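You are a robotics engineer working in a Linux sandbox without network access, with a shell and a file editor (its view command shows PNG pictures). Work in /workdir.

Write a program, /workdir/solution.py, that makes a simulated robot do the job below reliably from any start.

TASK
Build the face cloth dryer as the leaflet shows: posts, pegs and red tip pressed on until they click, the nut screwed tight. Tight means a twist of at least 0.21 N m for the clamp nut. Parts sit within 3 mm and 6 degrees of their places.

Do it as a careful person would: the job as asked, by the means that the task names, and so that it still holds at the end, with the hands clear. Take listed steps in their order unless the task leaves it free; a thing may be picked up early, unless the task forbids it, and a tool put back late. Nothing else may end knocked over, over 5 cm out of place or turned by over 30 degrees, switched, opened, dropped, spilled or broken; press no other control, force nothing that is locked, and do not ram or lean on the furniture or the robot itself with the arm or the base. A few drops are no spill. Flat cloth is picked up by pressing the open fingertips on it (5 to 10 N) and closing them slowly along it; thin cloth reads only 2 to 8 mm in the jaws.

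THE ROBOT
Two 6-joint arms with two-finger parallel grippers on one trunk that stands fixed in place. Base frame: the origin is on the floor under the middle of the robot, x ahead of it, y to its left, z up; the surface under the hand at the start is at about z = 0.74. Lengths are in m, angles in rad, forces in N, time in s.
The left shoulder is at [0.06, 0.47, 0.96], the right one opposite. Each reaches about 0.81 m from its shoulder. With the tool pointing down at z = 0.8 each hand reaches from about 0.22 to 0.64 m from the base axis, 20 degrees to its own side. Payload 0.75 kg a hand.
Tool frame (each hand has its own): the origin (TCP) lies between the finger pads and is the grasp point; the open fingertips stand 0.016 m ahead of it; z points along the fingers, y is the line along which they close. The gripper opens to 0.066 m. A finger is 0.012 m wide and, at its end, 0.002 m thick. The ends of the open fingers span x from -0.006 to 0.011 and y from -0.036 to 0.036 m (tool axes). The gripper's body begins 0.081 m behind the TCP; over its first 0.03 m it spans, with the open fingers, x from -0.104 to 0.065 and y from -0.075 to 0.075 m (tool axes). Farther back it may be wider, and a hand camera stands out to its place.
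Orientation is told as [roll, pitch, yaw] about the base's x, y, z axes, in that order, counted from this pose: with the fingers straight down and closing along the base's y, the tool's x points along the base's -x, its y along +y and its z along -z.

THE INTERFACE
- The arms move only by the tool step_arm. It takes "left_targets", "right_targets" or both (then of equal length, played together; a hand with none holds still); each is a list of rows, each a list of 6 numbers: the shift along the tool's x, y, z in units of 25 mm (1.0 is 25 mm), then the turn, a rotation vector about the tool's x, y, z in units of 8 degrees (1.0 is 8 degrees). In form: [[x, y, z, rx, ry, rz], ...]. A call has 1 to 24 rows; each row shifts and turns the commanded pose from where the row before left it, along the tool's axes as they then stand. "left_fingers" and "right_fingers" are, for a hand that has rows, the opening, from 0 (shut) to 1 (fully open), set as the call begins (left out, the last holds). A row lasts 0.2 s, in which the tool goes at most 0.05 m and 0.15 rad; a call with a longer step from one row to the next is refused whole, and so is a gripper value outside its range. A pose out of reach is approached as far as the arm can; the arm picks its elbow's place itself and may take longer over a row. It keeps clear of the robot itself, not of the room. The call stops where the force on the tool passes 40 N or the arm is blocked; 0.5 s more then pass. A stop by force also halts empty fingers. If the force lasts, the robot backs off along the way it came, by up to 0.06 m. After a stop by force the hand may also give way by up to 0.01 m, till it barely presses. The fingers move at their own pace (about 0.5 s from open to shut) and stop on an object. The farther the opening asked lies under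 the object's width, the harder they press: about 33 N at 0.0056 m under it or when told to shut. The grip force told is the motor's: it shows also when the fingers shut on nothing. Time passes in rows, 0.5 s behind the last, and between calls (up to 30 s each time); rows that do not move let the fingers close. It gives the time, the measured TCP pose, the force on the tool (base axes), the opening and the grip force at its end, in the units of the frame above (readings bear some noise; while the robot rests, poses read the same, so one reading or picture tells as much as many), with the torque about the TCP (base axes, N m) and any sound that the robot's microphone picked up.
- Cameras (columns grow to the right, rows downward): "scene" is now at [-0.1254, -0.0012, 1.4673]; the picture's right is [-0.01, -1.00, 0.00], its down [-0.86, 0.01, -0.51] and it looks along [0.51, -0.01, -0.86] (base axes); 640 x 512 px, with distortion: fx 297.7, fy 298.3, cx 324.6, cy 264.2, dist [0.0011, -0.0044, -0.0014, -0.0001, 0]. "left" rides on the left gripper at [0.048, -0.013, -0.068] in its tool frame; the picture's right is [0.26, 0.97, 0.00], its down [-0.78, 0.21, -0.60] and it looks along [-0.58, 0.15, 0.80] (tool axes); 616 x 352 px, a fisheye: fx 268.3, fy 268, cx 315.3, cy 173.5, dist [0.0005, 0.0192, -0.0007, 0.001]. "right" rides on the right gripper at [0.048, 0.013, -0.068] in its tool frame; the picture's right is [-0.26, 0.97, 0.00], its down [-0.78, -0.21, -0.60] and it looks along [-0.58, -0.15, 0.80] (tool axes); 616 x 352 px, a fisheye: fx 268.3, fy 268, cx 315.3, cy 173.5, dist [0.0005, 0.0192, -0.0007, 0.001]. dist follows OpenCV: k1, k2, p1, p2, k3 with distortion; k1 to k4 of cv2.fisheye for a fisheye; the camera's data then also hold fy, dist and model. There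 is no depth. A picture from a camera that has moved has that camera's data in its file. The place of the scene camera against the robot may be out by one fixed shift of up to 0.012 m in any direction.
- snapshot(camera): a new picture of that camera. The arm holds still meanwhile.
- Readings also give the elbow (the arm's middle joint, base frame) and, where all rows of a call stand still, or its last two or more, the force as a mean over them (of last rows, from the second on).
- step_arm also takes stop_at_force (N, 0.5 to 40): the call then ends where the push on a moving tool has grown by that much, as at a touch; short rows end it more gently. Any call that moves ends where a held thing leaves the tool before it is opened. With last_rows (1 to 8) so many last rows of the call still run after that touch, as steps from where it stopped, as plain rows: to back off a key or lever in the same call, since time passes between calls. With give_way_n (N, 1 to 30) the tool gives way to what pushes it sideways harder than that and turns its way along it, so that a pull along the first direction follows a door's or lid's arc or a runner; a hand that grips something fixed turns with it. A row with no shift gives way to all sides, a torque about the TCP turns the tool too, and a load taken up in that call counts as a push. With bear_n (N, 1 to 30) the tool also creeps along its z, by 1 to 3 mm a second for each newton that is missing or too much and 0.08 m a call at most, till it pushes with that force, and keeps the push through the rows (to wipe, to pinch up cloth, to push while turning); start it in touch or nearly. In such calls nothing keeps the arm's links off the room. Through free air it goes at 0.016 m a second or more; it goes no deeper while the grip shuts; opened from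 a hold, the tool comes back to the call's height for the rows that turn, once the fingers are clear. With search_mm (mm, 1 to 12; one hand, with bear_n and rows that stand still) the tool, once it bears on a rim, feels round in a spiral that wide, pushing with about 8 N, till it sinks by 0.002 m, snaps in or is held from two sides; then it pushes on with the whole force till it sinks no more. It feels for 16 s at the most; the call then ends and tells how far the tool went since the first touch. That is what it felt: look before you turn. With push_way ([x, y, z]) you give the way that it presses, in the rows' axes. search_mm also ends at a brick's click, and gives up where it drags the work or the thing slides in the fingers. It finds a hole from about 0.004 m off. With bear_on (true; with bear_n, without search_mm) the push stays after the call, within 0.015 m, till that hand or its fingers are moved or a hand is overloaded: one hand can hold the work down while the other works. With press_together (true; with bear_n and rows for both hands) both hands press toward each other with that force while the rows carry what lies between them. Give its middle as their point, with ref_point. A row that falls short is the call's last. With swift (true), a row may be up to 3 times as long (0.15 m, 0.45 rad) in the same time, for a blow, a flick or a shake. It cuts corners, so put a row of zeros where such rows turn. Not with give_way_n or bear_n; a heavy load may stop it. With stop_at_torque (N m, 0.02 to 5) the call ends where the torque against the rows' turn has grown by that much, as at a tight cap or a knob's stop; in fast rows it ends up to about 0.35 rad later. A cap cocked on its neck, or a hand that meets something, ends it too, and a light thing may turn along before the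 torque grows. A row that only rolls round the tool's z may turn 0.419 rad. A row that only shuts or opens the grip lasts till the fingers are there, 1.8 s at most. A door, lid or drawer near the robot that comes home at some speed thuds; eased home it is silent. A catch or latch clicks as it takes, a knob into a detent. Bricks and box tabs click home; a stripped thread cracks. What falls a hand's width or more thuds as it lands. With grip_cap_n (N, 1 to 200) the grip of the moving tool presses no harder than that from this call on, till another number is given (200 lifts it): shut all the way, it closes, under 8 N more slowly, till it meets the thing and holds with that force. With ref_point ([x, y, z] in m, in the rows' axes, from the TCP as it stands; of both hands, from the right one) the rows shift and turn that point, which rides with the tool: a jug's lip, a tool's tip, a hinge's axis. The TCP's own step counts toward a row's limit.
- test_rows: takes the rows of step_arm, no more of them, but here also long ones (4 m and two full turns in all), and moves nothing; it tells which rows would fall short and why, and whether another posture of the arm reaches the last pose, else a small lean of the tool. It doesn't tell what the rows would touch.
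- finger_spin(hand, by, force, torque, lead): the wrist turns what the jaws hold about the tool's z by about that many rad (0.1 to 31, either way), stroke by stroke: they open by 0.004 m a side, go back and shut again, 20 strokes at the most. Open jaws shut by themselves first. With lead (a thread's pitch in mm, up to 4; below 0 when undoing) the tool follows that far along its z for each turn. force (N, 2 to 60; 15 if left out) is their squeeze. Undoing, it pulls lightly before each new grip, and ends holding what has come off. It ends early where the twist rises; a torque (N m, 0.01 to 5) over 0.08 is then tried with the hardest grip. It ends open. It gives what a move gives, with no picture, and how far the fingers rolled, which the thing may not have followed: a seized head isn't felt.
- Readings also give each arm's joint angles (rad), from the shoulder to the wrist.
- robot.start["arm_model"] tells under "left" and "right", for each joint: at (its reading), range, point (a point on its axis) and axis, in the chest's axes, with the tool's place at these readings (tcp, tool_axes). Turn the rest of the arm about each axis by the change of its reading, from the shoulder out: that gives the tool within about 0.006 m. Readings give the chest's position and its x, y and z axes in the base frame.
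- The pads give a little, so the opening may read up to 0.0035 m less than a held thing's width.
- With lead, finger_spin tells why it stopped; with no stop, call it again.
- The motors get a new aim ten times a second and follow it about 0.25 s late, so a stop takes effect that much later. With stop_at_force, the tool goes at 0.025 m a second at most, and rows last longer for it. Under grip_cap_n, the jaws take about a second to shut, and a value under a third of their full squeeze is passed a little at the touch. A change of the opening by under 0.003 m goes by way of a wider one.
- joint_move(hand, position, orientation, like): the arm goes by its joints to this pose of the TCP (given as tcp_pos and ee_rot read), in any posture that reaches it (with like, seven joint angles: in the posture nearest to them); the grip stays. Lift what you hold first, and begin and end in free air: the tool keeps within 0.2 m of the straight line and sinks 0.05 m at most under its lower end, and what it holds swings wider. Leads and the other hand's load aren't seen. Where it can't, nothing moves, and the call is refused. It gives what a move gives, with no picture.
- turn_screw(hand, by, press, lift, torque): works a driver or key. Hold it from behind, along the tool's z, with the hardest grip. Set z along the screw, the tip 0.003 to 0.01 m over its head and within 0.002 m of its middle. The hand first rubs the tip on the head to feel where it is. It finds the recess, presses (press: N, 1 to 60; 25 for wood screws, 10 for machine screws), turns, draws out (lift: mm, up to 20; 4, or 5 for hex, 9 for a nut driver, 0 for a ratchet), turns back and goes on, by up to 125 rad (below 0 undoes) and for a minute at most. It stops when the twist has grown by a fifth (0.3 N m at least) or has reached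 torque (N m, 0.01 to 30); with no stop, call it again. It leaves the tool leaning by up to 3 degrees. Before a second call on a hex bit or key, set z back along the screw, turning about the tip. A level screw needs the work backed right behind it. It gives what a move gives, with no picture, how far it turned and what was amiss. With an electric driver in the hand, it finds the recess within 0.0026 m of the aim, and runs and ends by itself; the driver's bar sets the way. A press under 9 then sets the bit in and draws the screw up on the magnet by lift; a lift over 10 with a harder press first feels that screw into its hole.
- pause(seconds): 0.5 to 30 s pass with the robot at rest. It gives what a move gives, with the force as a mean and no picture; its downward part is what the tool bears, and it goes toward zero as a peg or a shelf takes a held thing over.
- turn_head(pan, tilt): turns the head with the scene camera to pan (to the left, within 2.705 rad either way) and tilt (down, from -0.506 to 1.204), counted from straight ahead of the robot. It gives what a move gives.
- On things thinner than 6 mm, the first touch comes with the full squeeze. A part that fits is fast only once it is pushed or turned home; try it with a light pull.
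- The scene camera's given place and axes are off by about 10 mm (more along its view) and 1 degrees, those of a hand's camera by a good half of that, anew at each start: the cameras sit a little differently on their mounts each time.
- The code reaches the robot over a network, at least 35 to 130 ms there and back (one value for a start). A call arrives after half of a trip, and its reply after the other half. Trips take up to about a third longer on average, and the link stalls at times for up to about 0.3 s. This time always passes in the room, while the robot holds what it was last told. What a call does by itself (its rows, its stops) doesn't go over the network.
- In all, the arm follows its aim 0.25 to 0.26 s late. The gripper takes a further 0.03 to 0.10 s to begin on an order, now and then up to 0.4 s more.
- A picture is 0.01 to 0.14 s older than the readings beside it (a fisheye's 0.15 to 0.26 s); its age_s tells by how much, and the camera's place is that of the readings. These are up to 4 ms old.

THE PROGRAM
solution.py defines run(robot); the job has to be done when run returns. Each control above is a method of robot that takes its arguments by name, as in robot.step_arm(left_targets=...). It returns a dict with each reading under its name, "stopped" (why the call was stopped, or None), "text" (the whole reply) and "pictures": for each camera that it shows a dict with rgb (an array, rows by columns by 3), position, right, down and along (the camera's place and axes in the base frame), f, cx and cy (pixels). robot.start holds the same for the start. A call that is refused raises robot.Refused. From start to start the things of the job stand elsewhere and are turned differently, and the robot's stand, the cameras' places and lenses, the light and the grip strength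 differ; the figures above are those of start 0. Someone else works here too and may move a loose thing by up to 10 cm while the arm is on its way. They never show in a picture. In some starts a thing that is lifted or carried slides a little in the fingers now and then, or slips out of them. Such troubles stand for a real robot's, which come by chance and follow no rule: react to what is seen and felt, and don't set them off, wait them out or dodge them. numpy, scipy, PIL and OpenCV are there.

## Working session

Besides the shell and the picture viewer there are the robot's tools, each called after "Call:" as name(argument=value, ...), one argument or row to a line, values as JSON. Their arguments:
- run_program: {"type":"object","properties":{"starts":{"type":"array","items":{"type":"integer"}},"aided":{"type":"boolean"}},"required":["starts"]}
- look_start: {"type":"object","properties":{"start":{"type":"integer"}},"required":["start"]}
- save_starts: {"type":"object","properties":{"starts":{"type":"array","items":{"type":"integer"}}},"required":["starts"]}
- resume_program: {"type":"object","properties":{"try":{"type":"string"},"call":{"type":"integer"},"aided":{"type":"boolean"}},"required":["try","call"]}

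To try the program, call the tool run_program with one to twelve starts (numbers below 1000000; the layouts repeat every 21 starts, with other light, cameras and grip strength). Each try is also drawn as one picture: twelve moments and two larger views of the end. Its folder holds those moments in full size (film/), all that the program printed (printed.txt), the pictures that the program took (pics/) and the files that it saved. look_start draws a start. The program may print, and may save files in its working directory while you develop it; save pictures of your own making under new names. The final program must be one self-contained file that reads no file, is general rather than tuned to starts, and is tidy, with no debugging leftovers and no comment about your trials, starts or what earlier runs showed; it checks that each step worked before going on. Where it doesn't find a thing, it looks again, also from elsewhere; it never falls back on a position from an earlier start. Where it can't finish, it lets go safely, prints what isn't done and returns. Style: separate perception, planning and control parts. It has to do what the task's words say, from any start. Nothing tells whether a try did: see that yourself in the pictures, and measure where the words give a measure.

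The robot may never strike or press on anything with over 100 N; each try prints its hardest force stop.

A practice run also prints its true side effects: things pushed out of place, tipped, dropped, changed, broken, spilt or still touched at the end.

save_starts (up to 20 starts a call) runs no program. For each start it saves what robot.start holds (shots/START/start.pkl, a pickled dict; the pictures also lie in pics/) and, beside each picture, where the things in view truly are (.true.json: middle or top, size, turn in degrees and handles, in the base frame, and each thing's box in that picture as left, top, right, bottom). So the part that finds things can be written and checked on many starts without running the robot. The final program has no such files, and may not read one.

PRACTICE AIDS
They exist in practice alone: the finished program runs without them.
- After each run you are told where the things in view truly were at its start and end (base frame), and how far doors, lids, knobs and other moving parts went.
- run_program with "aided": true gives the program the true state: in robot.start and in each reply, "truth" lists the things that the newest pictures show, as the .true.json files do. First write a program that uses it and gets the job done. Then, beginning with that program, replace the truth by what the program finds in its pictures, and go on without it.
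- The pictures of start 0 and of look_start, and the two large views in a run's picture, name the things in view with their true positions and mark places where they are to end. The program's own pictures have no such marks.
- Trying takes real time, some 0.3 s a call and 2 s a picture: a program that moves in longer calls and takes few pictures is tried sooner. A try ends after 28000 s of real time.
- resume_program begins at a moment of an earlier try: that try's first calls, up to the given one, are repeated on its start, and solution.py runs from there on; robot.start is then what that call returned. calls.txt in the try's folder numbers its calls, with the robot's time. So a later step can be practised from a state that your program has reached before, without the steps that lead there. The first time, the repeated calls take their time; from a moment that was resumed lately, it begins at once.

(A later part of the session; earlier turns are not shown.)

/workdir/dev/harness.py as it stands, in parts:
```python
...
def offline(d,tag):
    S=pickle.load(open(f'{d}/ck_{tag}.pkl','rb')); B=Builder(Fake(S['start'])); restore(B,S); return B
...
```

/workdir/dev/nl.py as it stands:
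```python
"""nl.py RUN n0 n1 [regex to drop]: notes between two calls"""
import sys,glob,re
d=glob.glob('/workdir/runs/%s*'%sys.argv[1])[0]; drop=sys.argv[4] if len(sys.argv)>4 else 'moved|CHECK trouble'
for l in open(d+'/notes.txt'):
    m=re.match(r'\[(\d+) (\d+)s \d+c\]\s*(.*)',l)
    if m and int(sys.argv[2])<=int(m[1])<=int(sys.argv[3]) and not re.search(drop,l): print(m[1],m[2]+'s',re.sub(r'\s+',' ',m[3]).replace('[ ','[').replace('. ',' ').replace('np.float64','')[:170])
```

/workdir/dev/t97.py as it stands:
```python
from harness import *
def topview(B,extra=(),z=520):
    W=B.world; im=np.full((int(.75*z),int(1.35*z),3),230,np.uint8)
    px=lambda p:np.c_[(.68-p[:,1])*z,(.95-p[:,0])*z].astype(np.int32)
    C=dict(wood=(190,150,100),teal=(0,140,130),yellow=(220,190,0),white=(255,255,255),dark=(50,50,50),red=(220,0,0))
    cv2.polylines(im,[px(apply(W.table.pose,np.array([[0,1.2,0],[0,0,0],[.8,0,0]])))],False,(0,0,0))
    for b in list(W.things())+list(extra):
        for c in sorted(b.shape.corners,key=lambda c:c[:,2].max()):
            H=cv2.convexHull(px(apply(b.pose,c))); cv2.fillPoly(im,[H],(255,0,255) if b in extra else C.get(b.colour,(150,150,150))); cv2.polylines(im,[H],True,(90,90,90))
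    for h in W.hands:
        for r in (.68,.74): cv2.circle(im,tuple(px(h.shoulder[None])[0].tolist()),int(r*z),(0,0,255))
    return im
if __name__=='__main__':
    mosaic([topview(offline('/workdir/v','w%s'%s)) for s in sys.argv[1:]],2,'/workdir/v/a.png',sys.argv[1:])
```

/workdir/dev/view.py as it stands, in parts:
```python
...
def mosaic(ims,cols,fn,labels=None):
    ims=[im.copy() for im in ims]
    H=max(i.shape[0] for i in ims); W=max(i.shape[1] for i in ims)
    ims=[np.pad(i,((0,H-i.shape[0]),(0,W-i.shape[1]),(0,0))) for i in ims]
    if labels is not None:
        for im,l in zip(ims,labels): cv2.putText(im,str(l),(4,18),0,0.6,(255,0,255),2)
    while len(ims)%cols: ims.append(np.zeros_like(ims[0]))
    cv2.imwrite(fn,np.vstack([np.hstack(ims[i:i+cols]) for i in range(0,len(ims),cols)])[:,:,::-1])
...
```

View /workdir/runs/034_start81/film.png

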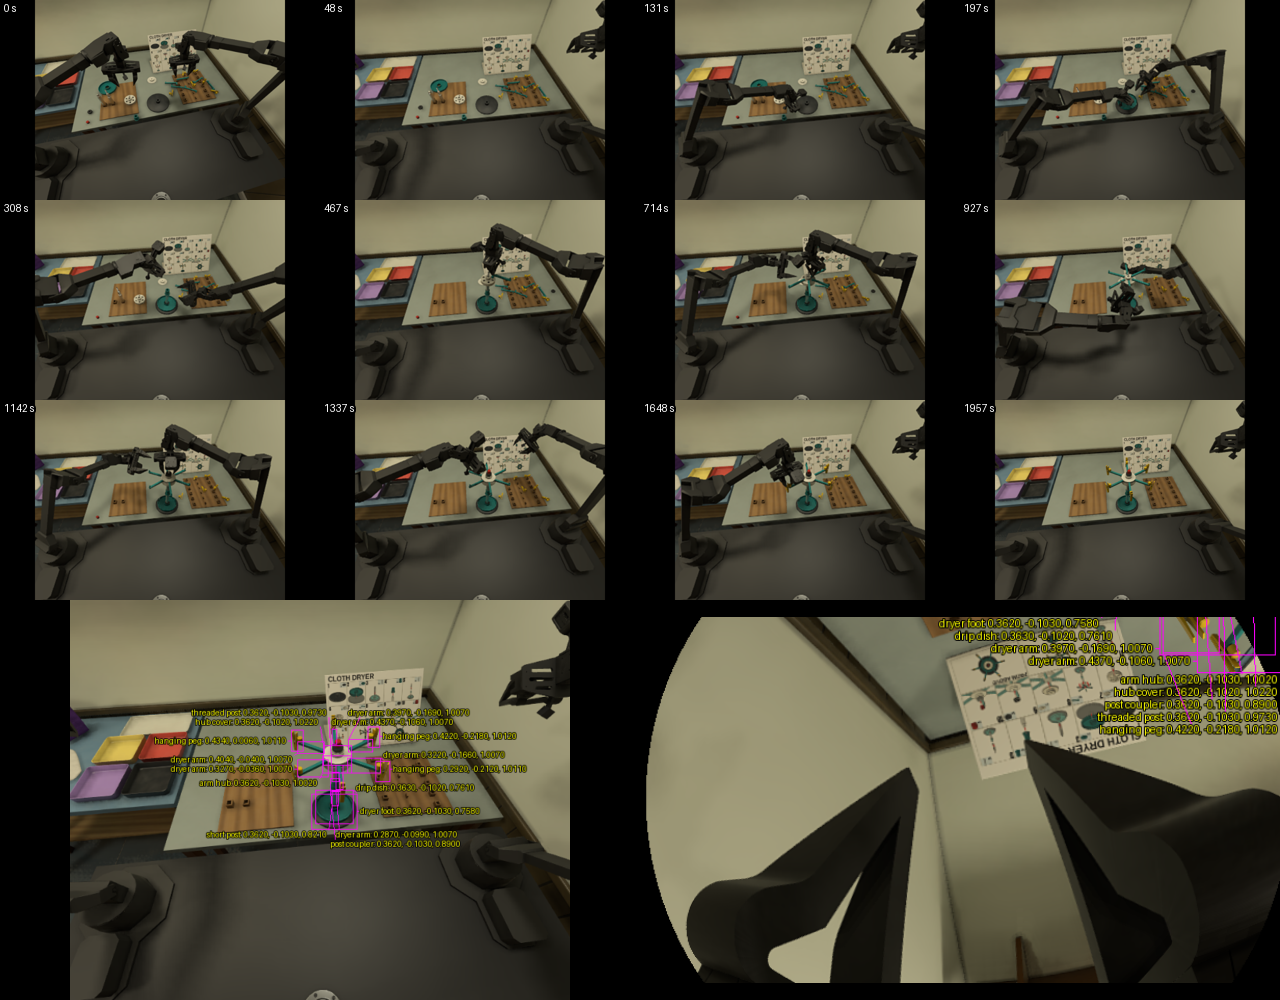

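```bash
cd /workdir/dev; cat /workdir/src/i_control.py; python t92.py 034_start81 754 776 | cut -c1-220
```

```text
# ======================================================================
# Control: moving the arms and the fingers
# ======================================================================

UPRIGHT = np.diag([-1.0, 1, -1])
CAMERA_PLACE = np.array([47.55, 12.6, -67.8]) * MM


def mirror(side):
    """The signs that turn the joint readings of an arm into its chain's angles."""
    return np.array([-1, 1, 1, -1, 1, -1]) if side == "left" else np.ones(6)


def tool_read(reading, side):
    turn = Rotation.from_euler("xyz", reading[side + "_ee_rot"]).as_matrix()
    return frame(turn @ UPRIGHT, reading[side + "_tcp_pos"])


def make_hands(start):
    hands = []
    for side, sign in (("left", -1), ("right", 1)):
        chain = Chain(np.add(start["chest position"], start["arm_model"][side]["point"][1]))
        mount = inv(tool_read(start, side)) @ camera_frame(start["pictures"][side])
        mount[:3, 3] = CAMERA_PLACE * [1, sign, 1]
        hands.append(Hand(side, Rig(mount, chain)))
    hands[0].other, hands[1].other = hands[1], hands[0]
    return hands


class Servo:
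    """Drives one arm. Its joints are springs with friction: each stands still while its aim lies within a dead band."""

    ROW_SHIFT, ROW_TURN, ROW_ROLL = 0.044, 0.135, 0.4
    STIFFNESS = np.array([73, 250, 230, 57, 100, 6.5])
    UNSTEADINESS = np.array([1.2, 2.5, 2.5, 1.8, 1.8, 1.8]) * 1e-3
    STRAIGHT_WRIST = 0.13

    def __init__(self, link, hand):
        self.link, self.hand, self.chain = link, hand, hand.rig.chain
        self.learnt = np.zeros((2, 6))
        self.forget_aim()

    def dead_band(self, q):
        """Aim less reading, for joints that go down (first row) and up (second row); the hand's weight shifts and widens it."""
        lever = self.chain.jacobian(q, apply(self.chain.tool(q), EZ * -0.1))[2]
        half = [1.5, 1, 8, 2, 2.5, 2] + np.abs(lever) * [0, 26, 0, 20, 0, 0]
        return (lever * [0, 41, 24, 60, 50, 0] + [-half, half]) * 1e-3 + self.learnt

    def _lead(self, q, going):
        """The aim that takes each joint to q as it goes down (-1), stands (0) or goes up (1)."""
        down, up = self.dead_band(q)
        return q + (up + down) / 2 + going * (up - down) / 2

    def forget_aim(self):
        """After a stop, the robot has set an aim of its own."""
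        self.aim, self.aim_known = self._lead(self.hand.joints, 0), False

    def _jump(self, aim):
        """Set the aim by a move of the joints; False if that is refused."""
        T = self.chain.tool(aim)
        try:
            reply = self.link.call("joint_move", hand=self.hand.name, position=T[:3, 3].tolist(),
                                   orientation=Rotation.from_matrix(T[:3, :3] @ UPRIGHT).as_euler("xyz").tolist(),
                                   like=np.insert(aim * mirror(self.hand.name), 2, 0).tolist())
        except self.link.robot.Refused:
            return False
        self.aim, self.aim_known = aim, True
        if reply["stopped"]:
            self.forget_aim()
        self.link.check_loads()
        return self.aim_known

    def _step(self, rows, opening=None, **options):
        """Tell why the rows were not all played, if so."""
        side = self.hand.name
        if opening is not None:
            options[side + "_fingers"] = float(np.clip(opening / WIDE_OPEN, 0, 1))
        reply = self.link.call("step_arm", **{side + "_targets": np.asarray(rows, float).tolist()}, **options)
        stopped = reply["stopped"] or ("out of reach" if "out of reach" in reply["text"] else None)
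        if stopped:
            self.forget_aim()
        self.link.check_loads()
        return stopped

    def _play(self, aims, opening=None, **options):
        """Lead the aim through these postures in rows that are short enough; tell why it stopped, if it did."""
        if not self.aim_known:
            self._jump(self.aim)
        poses = [self.chain.tool(self.aim)]
        for start, end in zip([self.aim] + list(aims), aims):
            for count in range(int(np.abs(end - start).max() / 0.2) + 1, 200):
                way = self.chain.links(np.linspace(start, end, count + 1))[2]
                steps = np.array([offset(a, b) for a, b in zip(way[1:], way)])
                if (np.linalg.norm(steps.reshape(-1, 2, 3), axis=2) < [self.ROW_SHIFT, self.ROW_TURN]).all():
                    break
            poses += list(way[1:])
        steps = [inv(a) @ b for a, b in zip(poses, poses[1:])]
        rows = [np.r_[step[:3, 3] / 0.025, rotvec(step[:3, :3]) / (8 * DEG)] for step in steps]
        self.aim = aims[-1]
        for first in range(0, len(rows), 24):
            stopped = self._step(rows[first:first + 24], None if first else opening, **options)
            if stopped:
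                return stopped
        return None

    def _glide(self, aim, opening):
        """Lead the aim straight to a posture; by the joints while the wrist is too straight for rows."""
        start, way = self.aim, aim - self.aim
        enter, leave = np.sort((np.array([-1, 1]) * self.STRAIGHT_WRIST - start[4]) / (way[4] or 1e-9)).clip(0, 1)
        if enter == leave:
            return self._play([aim] * 2, opening)
        stopped = self._play([start + enter * way], opening) if enter or opening is not None else None
        for share in np.linspace(enter, leave, int((leave - enter) * np.abs(way).max() / 0.5) + 2)[1:]:
            if not stopped and not self._jump(start + share * way):
                stopped = self._play([start + share * way]) if self.aim_known else "a move of the joints failed"
        return stopped or (self._play([aim] * 2) if leave < 1 else None)

    def follow(self, path, opening=None):
        """Go along a path of postures through free air; tell why it stopped, if it did."""
        self.learnt *= 0.5
        for before, q in zip([self.hand.joints] + path, path):
            stopped, opening = self._glide(self._lead(q, np.sign(q - before)), opening), None
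            if stopped:
                return stopped
        return None

    def _postures(self, tools):
        postures = [self.hand.joints]
        for tool in tools:
            postures.append(self.hand.toward(tool, postures[-1]))
        return np.array(postures)

    def line(self, goal, step=0.012, opening=None, force=(0, 0, 0)):
        """Move the tool straight to a frame, perhaps bearing with a force meanwhile; tell why it stopped, if it did."""
        hand = self.hand
        twist = offset(goal, hand.tool)
        count = int(max(np.linalg.norm(twist[:3]) / step, np.linalg.norm(twist[3:]) / 0.1)) + 1
        postures = self._postures([nudge(hand.tool, twist * i / count) for i in range(1, count + 1)])
        going = np.clip(np.diff(postures, axis=0) * count / 2e-3, -1, 1)
        aims = [self._lead(q, sense) + force @ self.chain.jacobian(q, self.chain.tool(q)[:3, 3])[:3] / self.STIFFNESS
                for q, sense in zip(postures[1:], going)]
        return self._play(aims + aims[-1:], opening)

    def _correction(self, goal, tolerance, point):
        """The joints' steps toward a frame, and the miss in units of the tolerance along x, y and z of the base.

        A joint that moves brings in its own unsteadiness, so only those move that gain more than that.
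        """
        hand, weights = self.hand, 1 / np.r_[tolerance, [0.9 * DEG] * 3]
        miss = weights * np.r_[apply(goal, point) - apply(hand.tool, point), offset(goal, hand.tool)[3:]]
        effects = weights[:, None] * self.chain.jacobian(hand.joints, apply(hand.tool, point))
        moving = np.array(list(product((0, 1), repeat=6)))
        steps = np.linalg.pinv(effects * moving[:, None], rcond=3e-3) @ miss * moving
        left = ((steps @ effects.T - miss) ** 2).sum(1) + moving @ ((effects * self.UNSTEADINESS) ** 2).sum(0)
        return steps[1 + left[1:].argmin()], np.linalg.norm(miss)

    def settle(self, goal, tolerance, tries=3, point=FINGERTIP):
        """In free air, correct until a point of the tool is where the goal puts it, and learn the dead bands meanwhile."""
        for _ in range(tries):
            step, miss = self._correction(goal, tolerance, point)
            if miss < 1:
                break
            q, going = self.hand.joints + step, np.sign(step)
            aim = self._lead(q, going)
            if not self._jump(aim) and self._play([aim] * 2):
                raise Trouble(f"the {self.hand.name} hand is blocked")
            self.learnt += np.clip(q - self.hand.joints, -0.012, 0.012) * (0.45 * np.abs(going) + np.outer([-0.1, 0.1], going))

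    def touch(self, goal, tolerance, point):
        """Make a short, exact move that may end in a light touch."""
        step, _ = self._correction(goal, tolerance, point)
        return self._play([self._lead(self.hand.joints + share * step, np.sign(step)) for share in (0.5, 1, 1)])

    def press(self, point, forces, ways, tool=None):
        """Push through a point with one force after another, by aiming past a tool frame or the present one.

        Each force comes with the way in which the work may yield, and the joints' friction is made up for along that way.
        """
        q = self.hand.joints if tool is None else self._postures([tool])[1]
        effects = self.chain.jacobian(q, point)
        going = np.clip(ways @ np.linalg.pinv(effects, rcond=1e-2)[:, :3].T / 0.7, -1, 1)
        return self._play(self._lead(q, going) + forces @ effects[:3] / self.STIFFNESS)

    def relax(self):
        """Take the strain out of an arm that is held by what it grips or touches."""
        self._play([self._lead(self.hand.joints, 0)] * 2)

    def roll(self, angle, step=ROW_ROLL, **options):
        """Turn the wrist about the tool's axis; tell why it stopped, if it did."""
        if not self.aim_known:
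            self._jump(self.aim)
        count = min(int(abs(angle) / step) + 1, 23)
        self.aim = self.aim + [0, 0, 0, 0, 0, angle]
        return self._step([[0, 0, 0, 0, 0, angle / count / (8 * DEG)]] * count + [[0] * 6], **options)

    @property
    def torque(self):
        """The torque felt against a roll of the wrist."""
        return -self.hand.tool[:3, 2] @ self.link.reading[self.hand.name + "_wrist_torque"]

    def twist(self, torque):
        """Turn on about the tool's axis in small steps; tell whether the work then withstands about that torque."""
        roll, felt = np.eye(6)[5], [0.0] * 2
        aim = self._lead(self.hand.joints, roll)
        for _ in range(22):
            aim = aim + roll * (max(1.15 * torque - felt[-1], 0) / self.STIFFNESS[5] + 0.015 * (felt[-1] < 0.7 * torque))
            self._play([aim] * 3)
            felt.append(self.torque)
            note("  twist %.3f %.3f %.1f" % (felt[-1], self.hand.joints[5], self.hand.opening / MM))
            if np.mean(felt[-3:]) > torque:
                return True
        return np.mean(felt[-6:]) > 0.9 * torque

    def fingers(self, opening, **options):
        self._step(np.zeros((1, 6)), opening, **options)


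class Link:
    """Passes calls to the robot and keeps the hands' state in step with its readings.

    The tool's reading is steadier than those of the joints, but has a constant bias, which the
    camera's place that comes with a picture is free of.
    """

    def __init__(self, robot, hands):
        self.robot, self.hands, self.reading = robot, hands, robot.start
        self.clicks = 0
        self.biases = {hand: [] for hand in hands}
        for hand in hands:
            self._learn_bias(hand, robot.start["pictures"][hand.name])

    def _update(self, hand, tool):
        angles = np.delete(self.reading[hand.name + "_joint angles"], 2) * mirror(hand.name)
        exact = hand.rig.chain.nearest(tool, angles)
        hand.joints = exact if np.isfinite(exact).all() else angles
        hand.opening = self.reading[hand.name + "_opening"]
        if hand.load:
            hand.load.pose = hand.tool @ inv(hand.grip)

    def _learn_bias(self, hand, data):
        tool = camera_frame(data) @ inv(hand.rig.nominal_mount)
        self.biases[hand].append((tool_read(self.reading, hand.name) - tool)[:3, 3])
        self._update(hand, tool)

    def _listen(self, reply):
        sounds = str(reply.get("heard"))
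        self.clicks += sounds.count("snap") + sounds.count("click") - sounds.count("pop")
        return reply

    def call(self, control, **arguments):
        self.reading = reply = getattr(self.robot, control)(**arguments)
        self._listen(reply)
        note("     ", control, extra(reply)) if extra(reply) else None
        for hand in self.hands:
            self._update(hand, shift(*-np.median(self.biases[hand], 0)) @ tool_read(reply, hand.name))
        return reply

    def check_loads(self):
        for hand in self.hands:
            part = hand.load
            if part and hand.opening < 3 * MM:
                hand.load = None
                part.lose()
                raise Trouble(f"the {part.name} slipped out of the {hand.name} hand")
            if part and hand.opening < hand.width - 6 * MM:
                hand.width, part.dangles = hand.opening, True
                raise Trouble(f"the {part.name} has slipped in the {hand.name} hand")

    def picture(self, hand):
        data = self._listen(self.robot.snapshot(camera=hand.name))["pictures"][hand.name]
        self._learn_bias(hand, data)
        return Picture(data, hand.rig, hand.joints, hand.opening, hand.other.bodies())

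    def scene_picture(self, rig=None):
        data = self._listen(self.robot.snapshot(camera="scene"))["pictures"]["scene"]
        arms = [body for hand in self.hands for body in hand.bodies()]
        return Picture(data, rig or Rig(camera_frame(data)), other_hands=arms)


class Mover:
    """Takes the arms through free air, round the things and round each other."""

    def __init__(self, link, world, rng):
        self.world, self.rng = world, rng
        self.servos = {hand: Servo(link, hand) for hand in world.hands}

    def _get_clear(self, hand, obstacles):
        """Draw a hand back or up if that gives it more room."""
        tools = np.array([shift(z=up) @ hand.tool @ shift(z=-back) for up, back in ((0, 0), (0, 0.03), (0.03, 0), (0.03, 0.03), (0.07, 0))])
        postures = np.nan_to_num(hand.nearest(tools, hand.joints))
        best = np.where(np.isfinite(hand.strain(postures)), hand.room(postures, obstacles, 12 * MM), -1).argmax()
        if best:
            self.servos[hand].line(tools[best])

    def _plan(self, hand, goal, opening, obstacles, may_send_away):
        """A free path, and whether the fingers may take their opening at once."""
        if may_send_away:
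            self.make_room(hand, [goal], 15 * MM)
        remedies = [lambda: self.rest(hand.other)] * may_send_away
        remedies += [lambda: self._get_clear(hand, obstacles + hand.other.bodies())] + [lambda: self.rest(hand)] * (goal is not hand.rest)
        while True:
            present, path = hand.opening, None
            at_once = opening is not None and (opening < present or hand.room(hand.joints[None], obstacles, 0.04)[0] > 0.03)
            hand.opening = max(opening, present) if at_once else present
            for strict in (True, False):
                path = path or find_path(hand, goal, obstacles + hand.other.bodies(), self.world.front_edge, self.rng, strict)
            hand.opening = present
            if path:
                return path, at_once
            if not remedies:
                raise Trouble(f"there is no free way for the {hand.name} arm")
            remedies.pop(0)()

    def travel(self, hand, goal, opening=None, also_avoid=(), may_send_away=True):
        for _ in range(3):
            path, at_once = self._plan(hand, goal, opening, self.world.obstacles(hand.load) + list(also_avoid), may_send_away)
            stopped = self.servos[hand].follow(path, opening if at_once else None)
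            if not stopped:
                if opening is not None and not at_once:
                    self.servos[hand].fingers(opening)
                return
        raise Trouble(f"the {hand.name} arm stopped on its way: {stopped}")

    def rest(self, hand):
        if np.abs(hand.joints - hand.rest).max() > 0.1:
            self.travel(hand, hand.rest, may_send_away=False)

    def make_room(self, hand, postures, margin=25 * MM):
        """Send the other arm to rest if it is near any of these postures."""
        if hand.room(np.array(postures), hand.other.bodies()).min() < margin:
            self.rest(hand.other)
754 step_arm right t=1186.0 [ 0.876  0.419  1.012  0.009  1.705 -2.25 ] [0.362, -0.1044, 1.052] F [0.5, 1.1, -0.3] op 0.0312  
755 step_arm right t=1186.9 [ 0.876  0.414  1.019  0.009  1.7   -2.25 ] [0.3617, -0.1048, 1.052] F [9.9, 10.9, 8.0] op 0.0312  
756 step_arm right t=1190.1 [ 0.878  0.414  1.021  0.009  1.702 -0.754] [0.3615, -0.1047, 1.0519] F [6.4, 7.2, 1.8] op 0.0313  
757 step_arm right t=1193.6 [0.876 0.414 1.021 0.009 1.702 0.735] [0.3613, -0.1049, 1.0517] F [4.0, 4.3, 1.1] op 0.0311  
758 step_arm right t=1197.6 [0.895 0.412 1.016 0.014 1.695 2.248] [0.3551, -0.0975, 1.0539] F [5.6, 10.2, 4.6] op 0.0149  
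759 step_arm right t=1199.5 [0.911 0.412 1.012 0.023 1.684 2.244] [0.349, -0.0898, 1.0549] F [3.1, 7.3, 5.2] op 0.0232  
760 step_arm right t=1200.3 [0.911 0.412 1.014 0.023 1.684 2.244] [0.349, -0.0898, 1.0549] F [2.8, 6.8, 4.5] op 0.0232  
761 step_arm right t=1201.8 [0.913 0.449 0.815 0.023 1.847 2.25 ] [0.3478, -0.0907, 1.096] F [-8.5, -11.0, -7.8] op 0.0233  
764 step_arm right t=1203.8 [0.913 0.449 0.791 0.023 1.868 2.25 ] [0.3466, -0.0919, 1.1027] F [-6.4, -7.6, -5.1] op 0.0233  
765 step_arm right t=1204.8 [0.913 0.449 0.791 0.023 1.864 2.251] [0.3469, -0.0915, 1.1026] F [0.8, 0.3, 2.7] op 0.0302  
766 step_arm right t=1207.9 [ 0.915  0.449  0.803  0.021  1.854 -2.25 ] [0.3472, -0.0906, 1.0986] F [-0.2, -0.6, -0.8] op 0.0302  
769 step_arm right t=1210.4 [ 0.876  0.396  1.019  0.03   1.698 -2.293] [0.358, -0.1032, 1.0604] F [7.8, 9.5, 10.4] op 0.0301  
770 joint_move right t=1211.2 [ 0.874  0.4    1.016  0.031  1.702 -2.293] [0.3581, -0.1032, 1.0604] F [-5.0, -3.3, 8.6] op 0.0302  
771 joint_move right t=1212.0 [ 0.874  0.401  1.012  0.031  1.703 -2.293] [0.3587, -0.103, 1.0604] F [-7.3, -6.2, 11.2] op 0.0303  
772 joint_move right t=1212.7 [ 0.874  0.41   0.998  0.031  1.716 -2.293] [0.3591, -0.1028, 1.0603] F [-8.4, -6.7, 13.0] op 0.0303  
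773 joint_move right t=1213.5 [ 0.873  0.398  1.018  0.033  1.695 -2.293] [0.3592, -0.1028, 1.0605] F [1.1, 5.5, 19.8] op 0.0303  
774 step_arm right t=1215.5 [ 0.866  0.393  1.026  0.035  1.686 -2.299] [0.3616, -0.105, 1.0602] F [-6.2, -4.4, 12.0] op 0.007  
775 step_arm right t=1216.4 [ 0.866  0.389  1.031  0.035  1.684 -2.299] [0.3614, -0.1053, 1.0603] F [4.0, 7.7, 11.4] op 0.007  
776 step_arm right t=1218.6 [ 0.867  0.389  1.03   0.038  1.686 -2.299] [0.3601, -0.1045, 1.0606] F [-3.2, -2.8, -1.5] op 0.0154  
```

```bash
cd /workdir/dev; grep -n 'RESULT peg\|!!' /workdir/runs/034_start81/notes.txt | tail -18 | cut -c1-150; python nl.py 034_start81 915 1010 'moved|fits|crown' | cut -c1-150 | head -70
cat > t132.py <<'E'
from harness import *
from t97 import topview
ims=[topview(offline('/workdir/runs/034_start73','foot')),topview(offline('/workdir/runs/034_start76','survey')),topview(offline('/workdir/runs/034_start76','foot')),topview(offline('/workdir/runs/034_start73','survey'))]
mosaic(ims,2,'/workdir/v/a.png',['73 foot','76 survey','76 foot','73 survey'])
E
python t132.py
```

```text
400:[759 1200s 160c] !! the nut has slipped in the right hand
411:[776 1219s 162c] !! the nut has slipped in the right hand
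420:[793 1238s 163c] !! the nut slipped out of the right hand
437:[824 1272s 165c] !! the right hand is blocked
487:[898 1372s 175c]   RESULT peg clicks 1 [-0.   0.3  0.9 -0.5 -1.5 -0.1]
533:[947 1446s 192c]   RESULT peg clicks 0 [-0.1  0.2 -1.   0.5 -0.3  2. ]
555:[968 1475s 198c]   RESULT peg clicks 0 [-0.2  0.3 -1.1 -0.1  0.1  0.2]
577:[989 1503s 204c]   RESULT peg clicks 0 [-0.1  0.1 -1.1  0.   0.1 -0.3]
600:[1011 1534s 210c]   RESULT peg clicks 0 [-0.2  0.3 -2.1  0.2  1.5  1.3]
611:[1044 1605s 240c] !! a view is left out: there is no free way for the right arm
612:[1044 1605s 269c] !! a view is left out: there is no free way for the right arm
613:[1044 1605s 299c] !! a view is left out: there is no free way for the right arm
631:[1058 1652s 301c]   RESULT peg clicks 1 [-0.1  0.4 -1.8 -0.6 -0.7  0.5]
660:[1099 1712s 309c]   RESULT peg clicks 1 [ 0.  -0.2  0.4 -0.2 -0.3  0.6]
703:[1173 1820s 318c]   RESULT peg clicks 1 [ 0.   0.  -0.4  0.8  0.3  0.9]
719:[1210 1872s 321c] !! trying again: the hands cannot meet to pass the peg
745:[1261 1944s 330c]   RESULT peg clicks 1 [-0.1 -0.1  1.1  0.  -0.1  0.6]
747:[1265 1957s 330c] !! not done: the nut is not surely home, the peg is not surely home
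918 1410s joint [0.62 0.56] [-0.4 0.3 0.3 0.1 0.1 -0.6] astray [-1.2 0.6 28.3 -1.2 1.6 -3.2]
921 1412s joint [0.64 0.51] [-0.4 -0.1 1 -0.2 0.5 -0.2] astray [-1 -0.3 14.8 -0 -0.5 -0.1]
924 1416s hover [-0.1 0.2 15.3 0.1 -0.5 -0.4] [0 0.]
925 1417s touch [-0.1 0 10.5 -0 -0.1 -0.3]
926 1420s push 4 [0.8 -1.3 3.3 -0.2 -1.1 0.1]
927 1423s push 4 [1.2 -0.4 -2.3 0 -0.5 -0.3]
930 1424s joint [0.57 0.51] [-0.8 0.9 3.8 0.8 -0.5 0.3] astray [-0 1 -3 -0.1 -1.3 0.2]
931 1429s push 8 [0.9 -0.4 -5.2 -0.3 -0.9 -0 ]
934 1430s joint [0.57 0.55] [-1 0.8 2.3 0.7 -0.4 -0.6] astray [0 0.3 -2.7 -0.3 -0.8 1 ]
935 1434s push 13 [1.9 -0.8 -5.1 -0.3 -1.1 0.2]
938 1435s joint [0.57 0.44] [-1.6 0.2 1.7 0.1 -0.4 -0.8] astray [0.4 -2.4 -2.3 0.1 -0.9 0 ]
938 1435s joint [0.58 0.45] [-1.4 0.7 2.6 0.7 -0.7 -0.8] astray [0.4 -2.4 -2.3 0.1 -0.9 0 ]
938 1435s joint [0.54 0.36] [-1.6 -0.2 2.3 -0.6 0.3 -1.5] astray [0.4 -2.4 -2.3 0.1 -0.9 0 ]
943 1441s joint [0.61 0.55] [-1 0.1 0.9 0.6 -0.4 -0.5] astray [-0.2 -0 -1.3 0.3 -0.9 0.4]
947 1446s joint [0.71 0.59] [-0.6 -0.2 0.8 -0.3 -0 -0.1] astray [-0.1 0.2 -1 0.5 -0.3 2 ]
947 1446s RESULT peg clicks 0 [-0.1 0.2 -1 0.5 -0.3 2 ]
951 1452s grip peg right miss [0.1 -0.1 -0.8] width 29.0/30.3
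952 1455s push 4 [0.7 -0.3 -2.7 -0.1 -0.6 -0.3]
955 1456s joint [0.62 0.59] [-0.5 0.2 0.3 -0.1 -0.4 0.3] astray [0.7 -0.4 -0.7 -0.7 -1.5 -0.6]
956 1461s push 8 [1.7 0.1 -2.5 -0.2 -0.6 -0.4]
957 1464s push 13 [2.1 0.1 -3.4 -0.3 -0.7 -0.4]
960 1465s joint [0.63 0.57] [-1 -0.3 0.7 0.2 -0.2 -0.4] astray [0.1 -0.1 -1.2 0.6 -0.7 0.1]
961 1470s push 13 [1.8 -0 -3.4 -0.1 -0.7 0 ]
964 1470s joint [0.64 0.55] [-0.7 -0.6 0.5 0.1 0.1 0 ] astray [0 0 -1.2 0.5 -0.3 0.3]
968 1475s joint [0.69 0.55] [-1 -0.1 0.5 -0 0.1 0.5] astray [-0.2 0.3 -1.1 -0.1 0.1 0.2]
968 1475s RESULT peg clicks 0 [-0.2 0.3 -1.1 -0.1 0.1 0.2]
972 1481s grip peg right miss [0.3 0.2 -0.1] width 29.5/30.3
973 1484s push 4 [0.6 0 -2.2 -0.1 -0.4 -0.4]
976 1484s joint [0.64 0.56] [0.1 -0.7 -0.7 -0.6 -0.2 -0.4] astray [0.1 -0 -0.8 0.1 -0.5 -0.6]
977 1489s push 8 [1.4 0.3 -2.7 -0.2 -0.4 -0.4]
978 1492s push 13 [1.9 -0.1 -3.7 -0.4 -0.8 -0.4]
981 1493s joint [0.62 0.56] [-0.9 -0.2 0.6 0.1 0.2 0.4] astray [0 -0.2 -1.3 0.5 -1 -0.2]
982 1498s push 13 [1.6 -0.4 -3.4 -0.1 -0.8 -0.1]
985 1498s joint [0.66 0.54] [-0.4 -0.8 0.1 -0 -0 -0.2] astray [-0 -0 -1.1 -0 -0.2 -0.1]
989 1503s joint [0.7 0.55] [-1.1 0.1 1.2 -0.2 0.1 0.4] astray [-0.1 0.1 -1.1 0 0.1 -0.3]
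989 1503s RESULT peg clicks 0 [-0.1 0.1 -1.1 0 0.1 -0.3]
993 1509s grip peg right miss [0.4 -0.1 0.5] width 29.4/30.3
994 1512s push 4 [0.7 0.2 -2.7 -0.1 -0.5 -0.3]
997 1513s joint [0.66 0.55] [-0.7 -0.6 0.4 -0.3 0.1 -0 ] astray [0.1 -0 -1.2 0.3 -0.9 -0.1]
998 1517s push 8 [0.9 0 -2.9 -0.2 -0.6 -0.5]
999 1520s push 13 [1.6 0.1 -4.1 -0.1 -0.9 -0.1]
1002 1521s joint [0.62 0.63] [-1.1 0.2 0.5 0 -0.4 0.9] astray [0.5 -0.4 -0.8 -0.1 -0.9 -1 ]
1003 1525s push 13 [1.7 -0.2 -2.7 -0.1 -0.8 -0.3]
1004 1528s push 19 [3 -1.1 -5.6 -0.4 -1.1 -0.2]
1007 1529s joint [0.62 0.61] [-1.8 0.1 1.9 0.9 -1.1 0.1] astray [-0.4 -0.3 -1.1 0.3 0.1 0 ]
```

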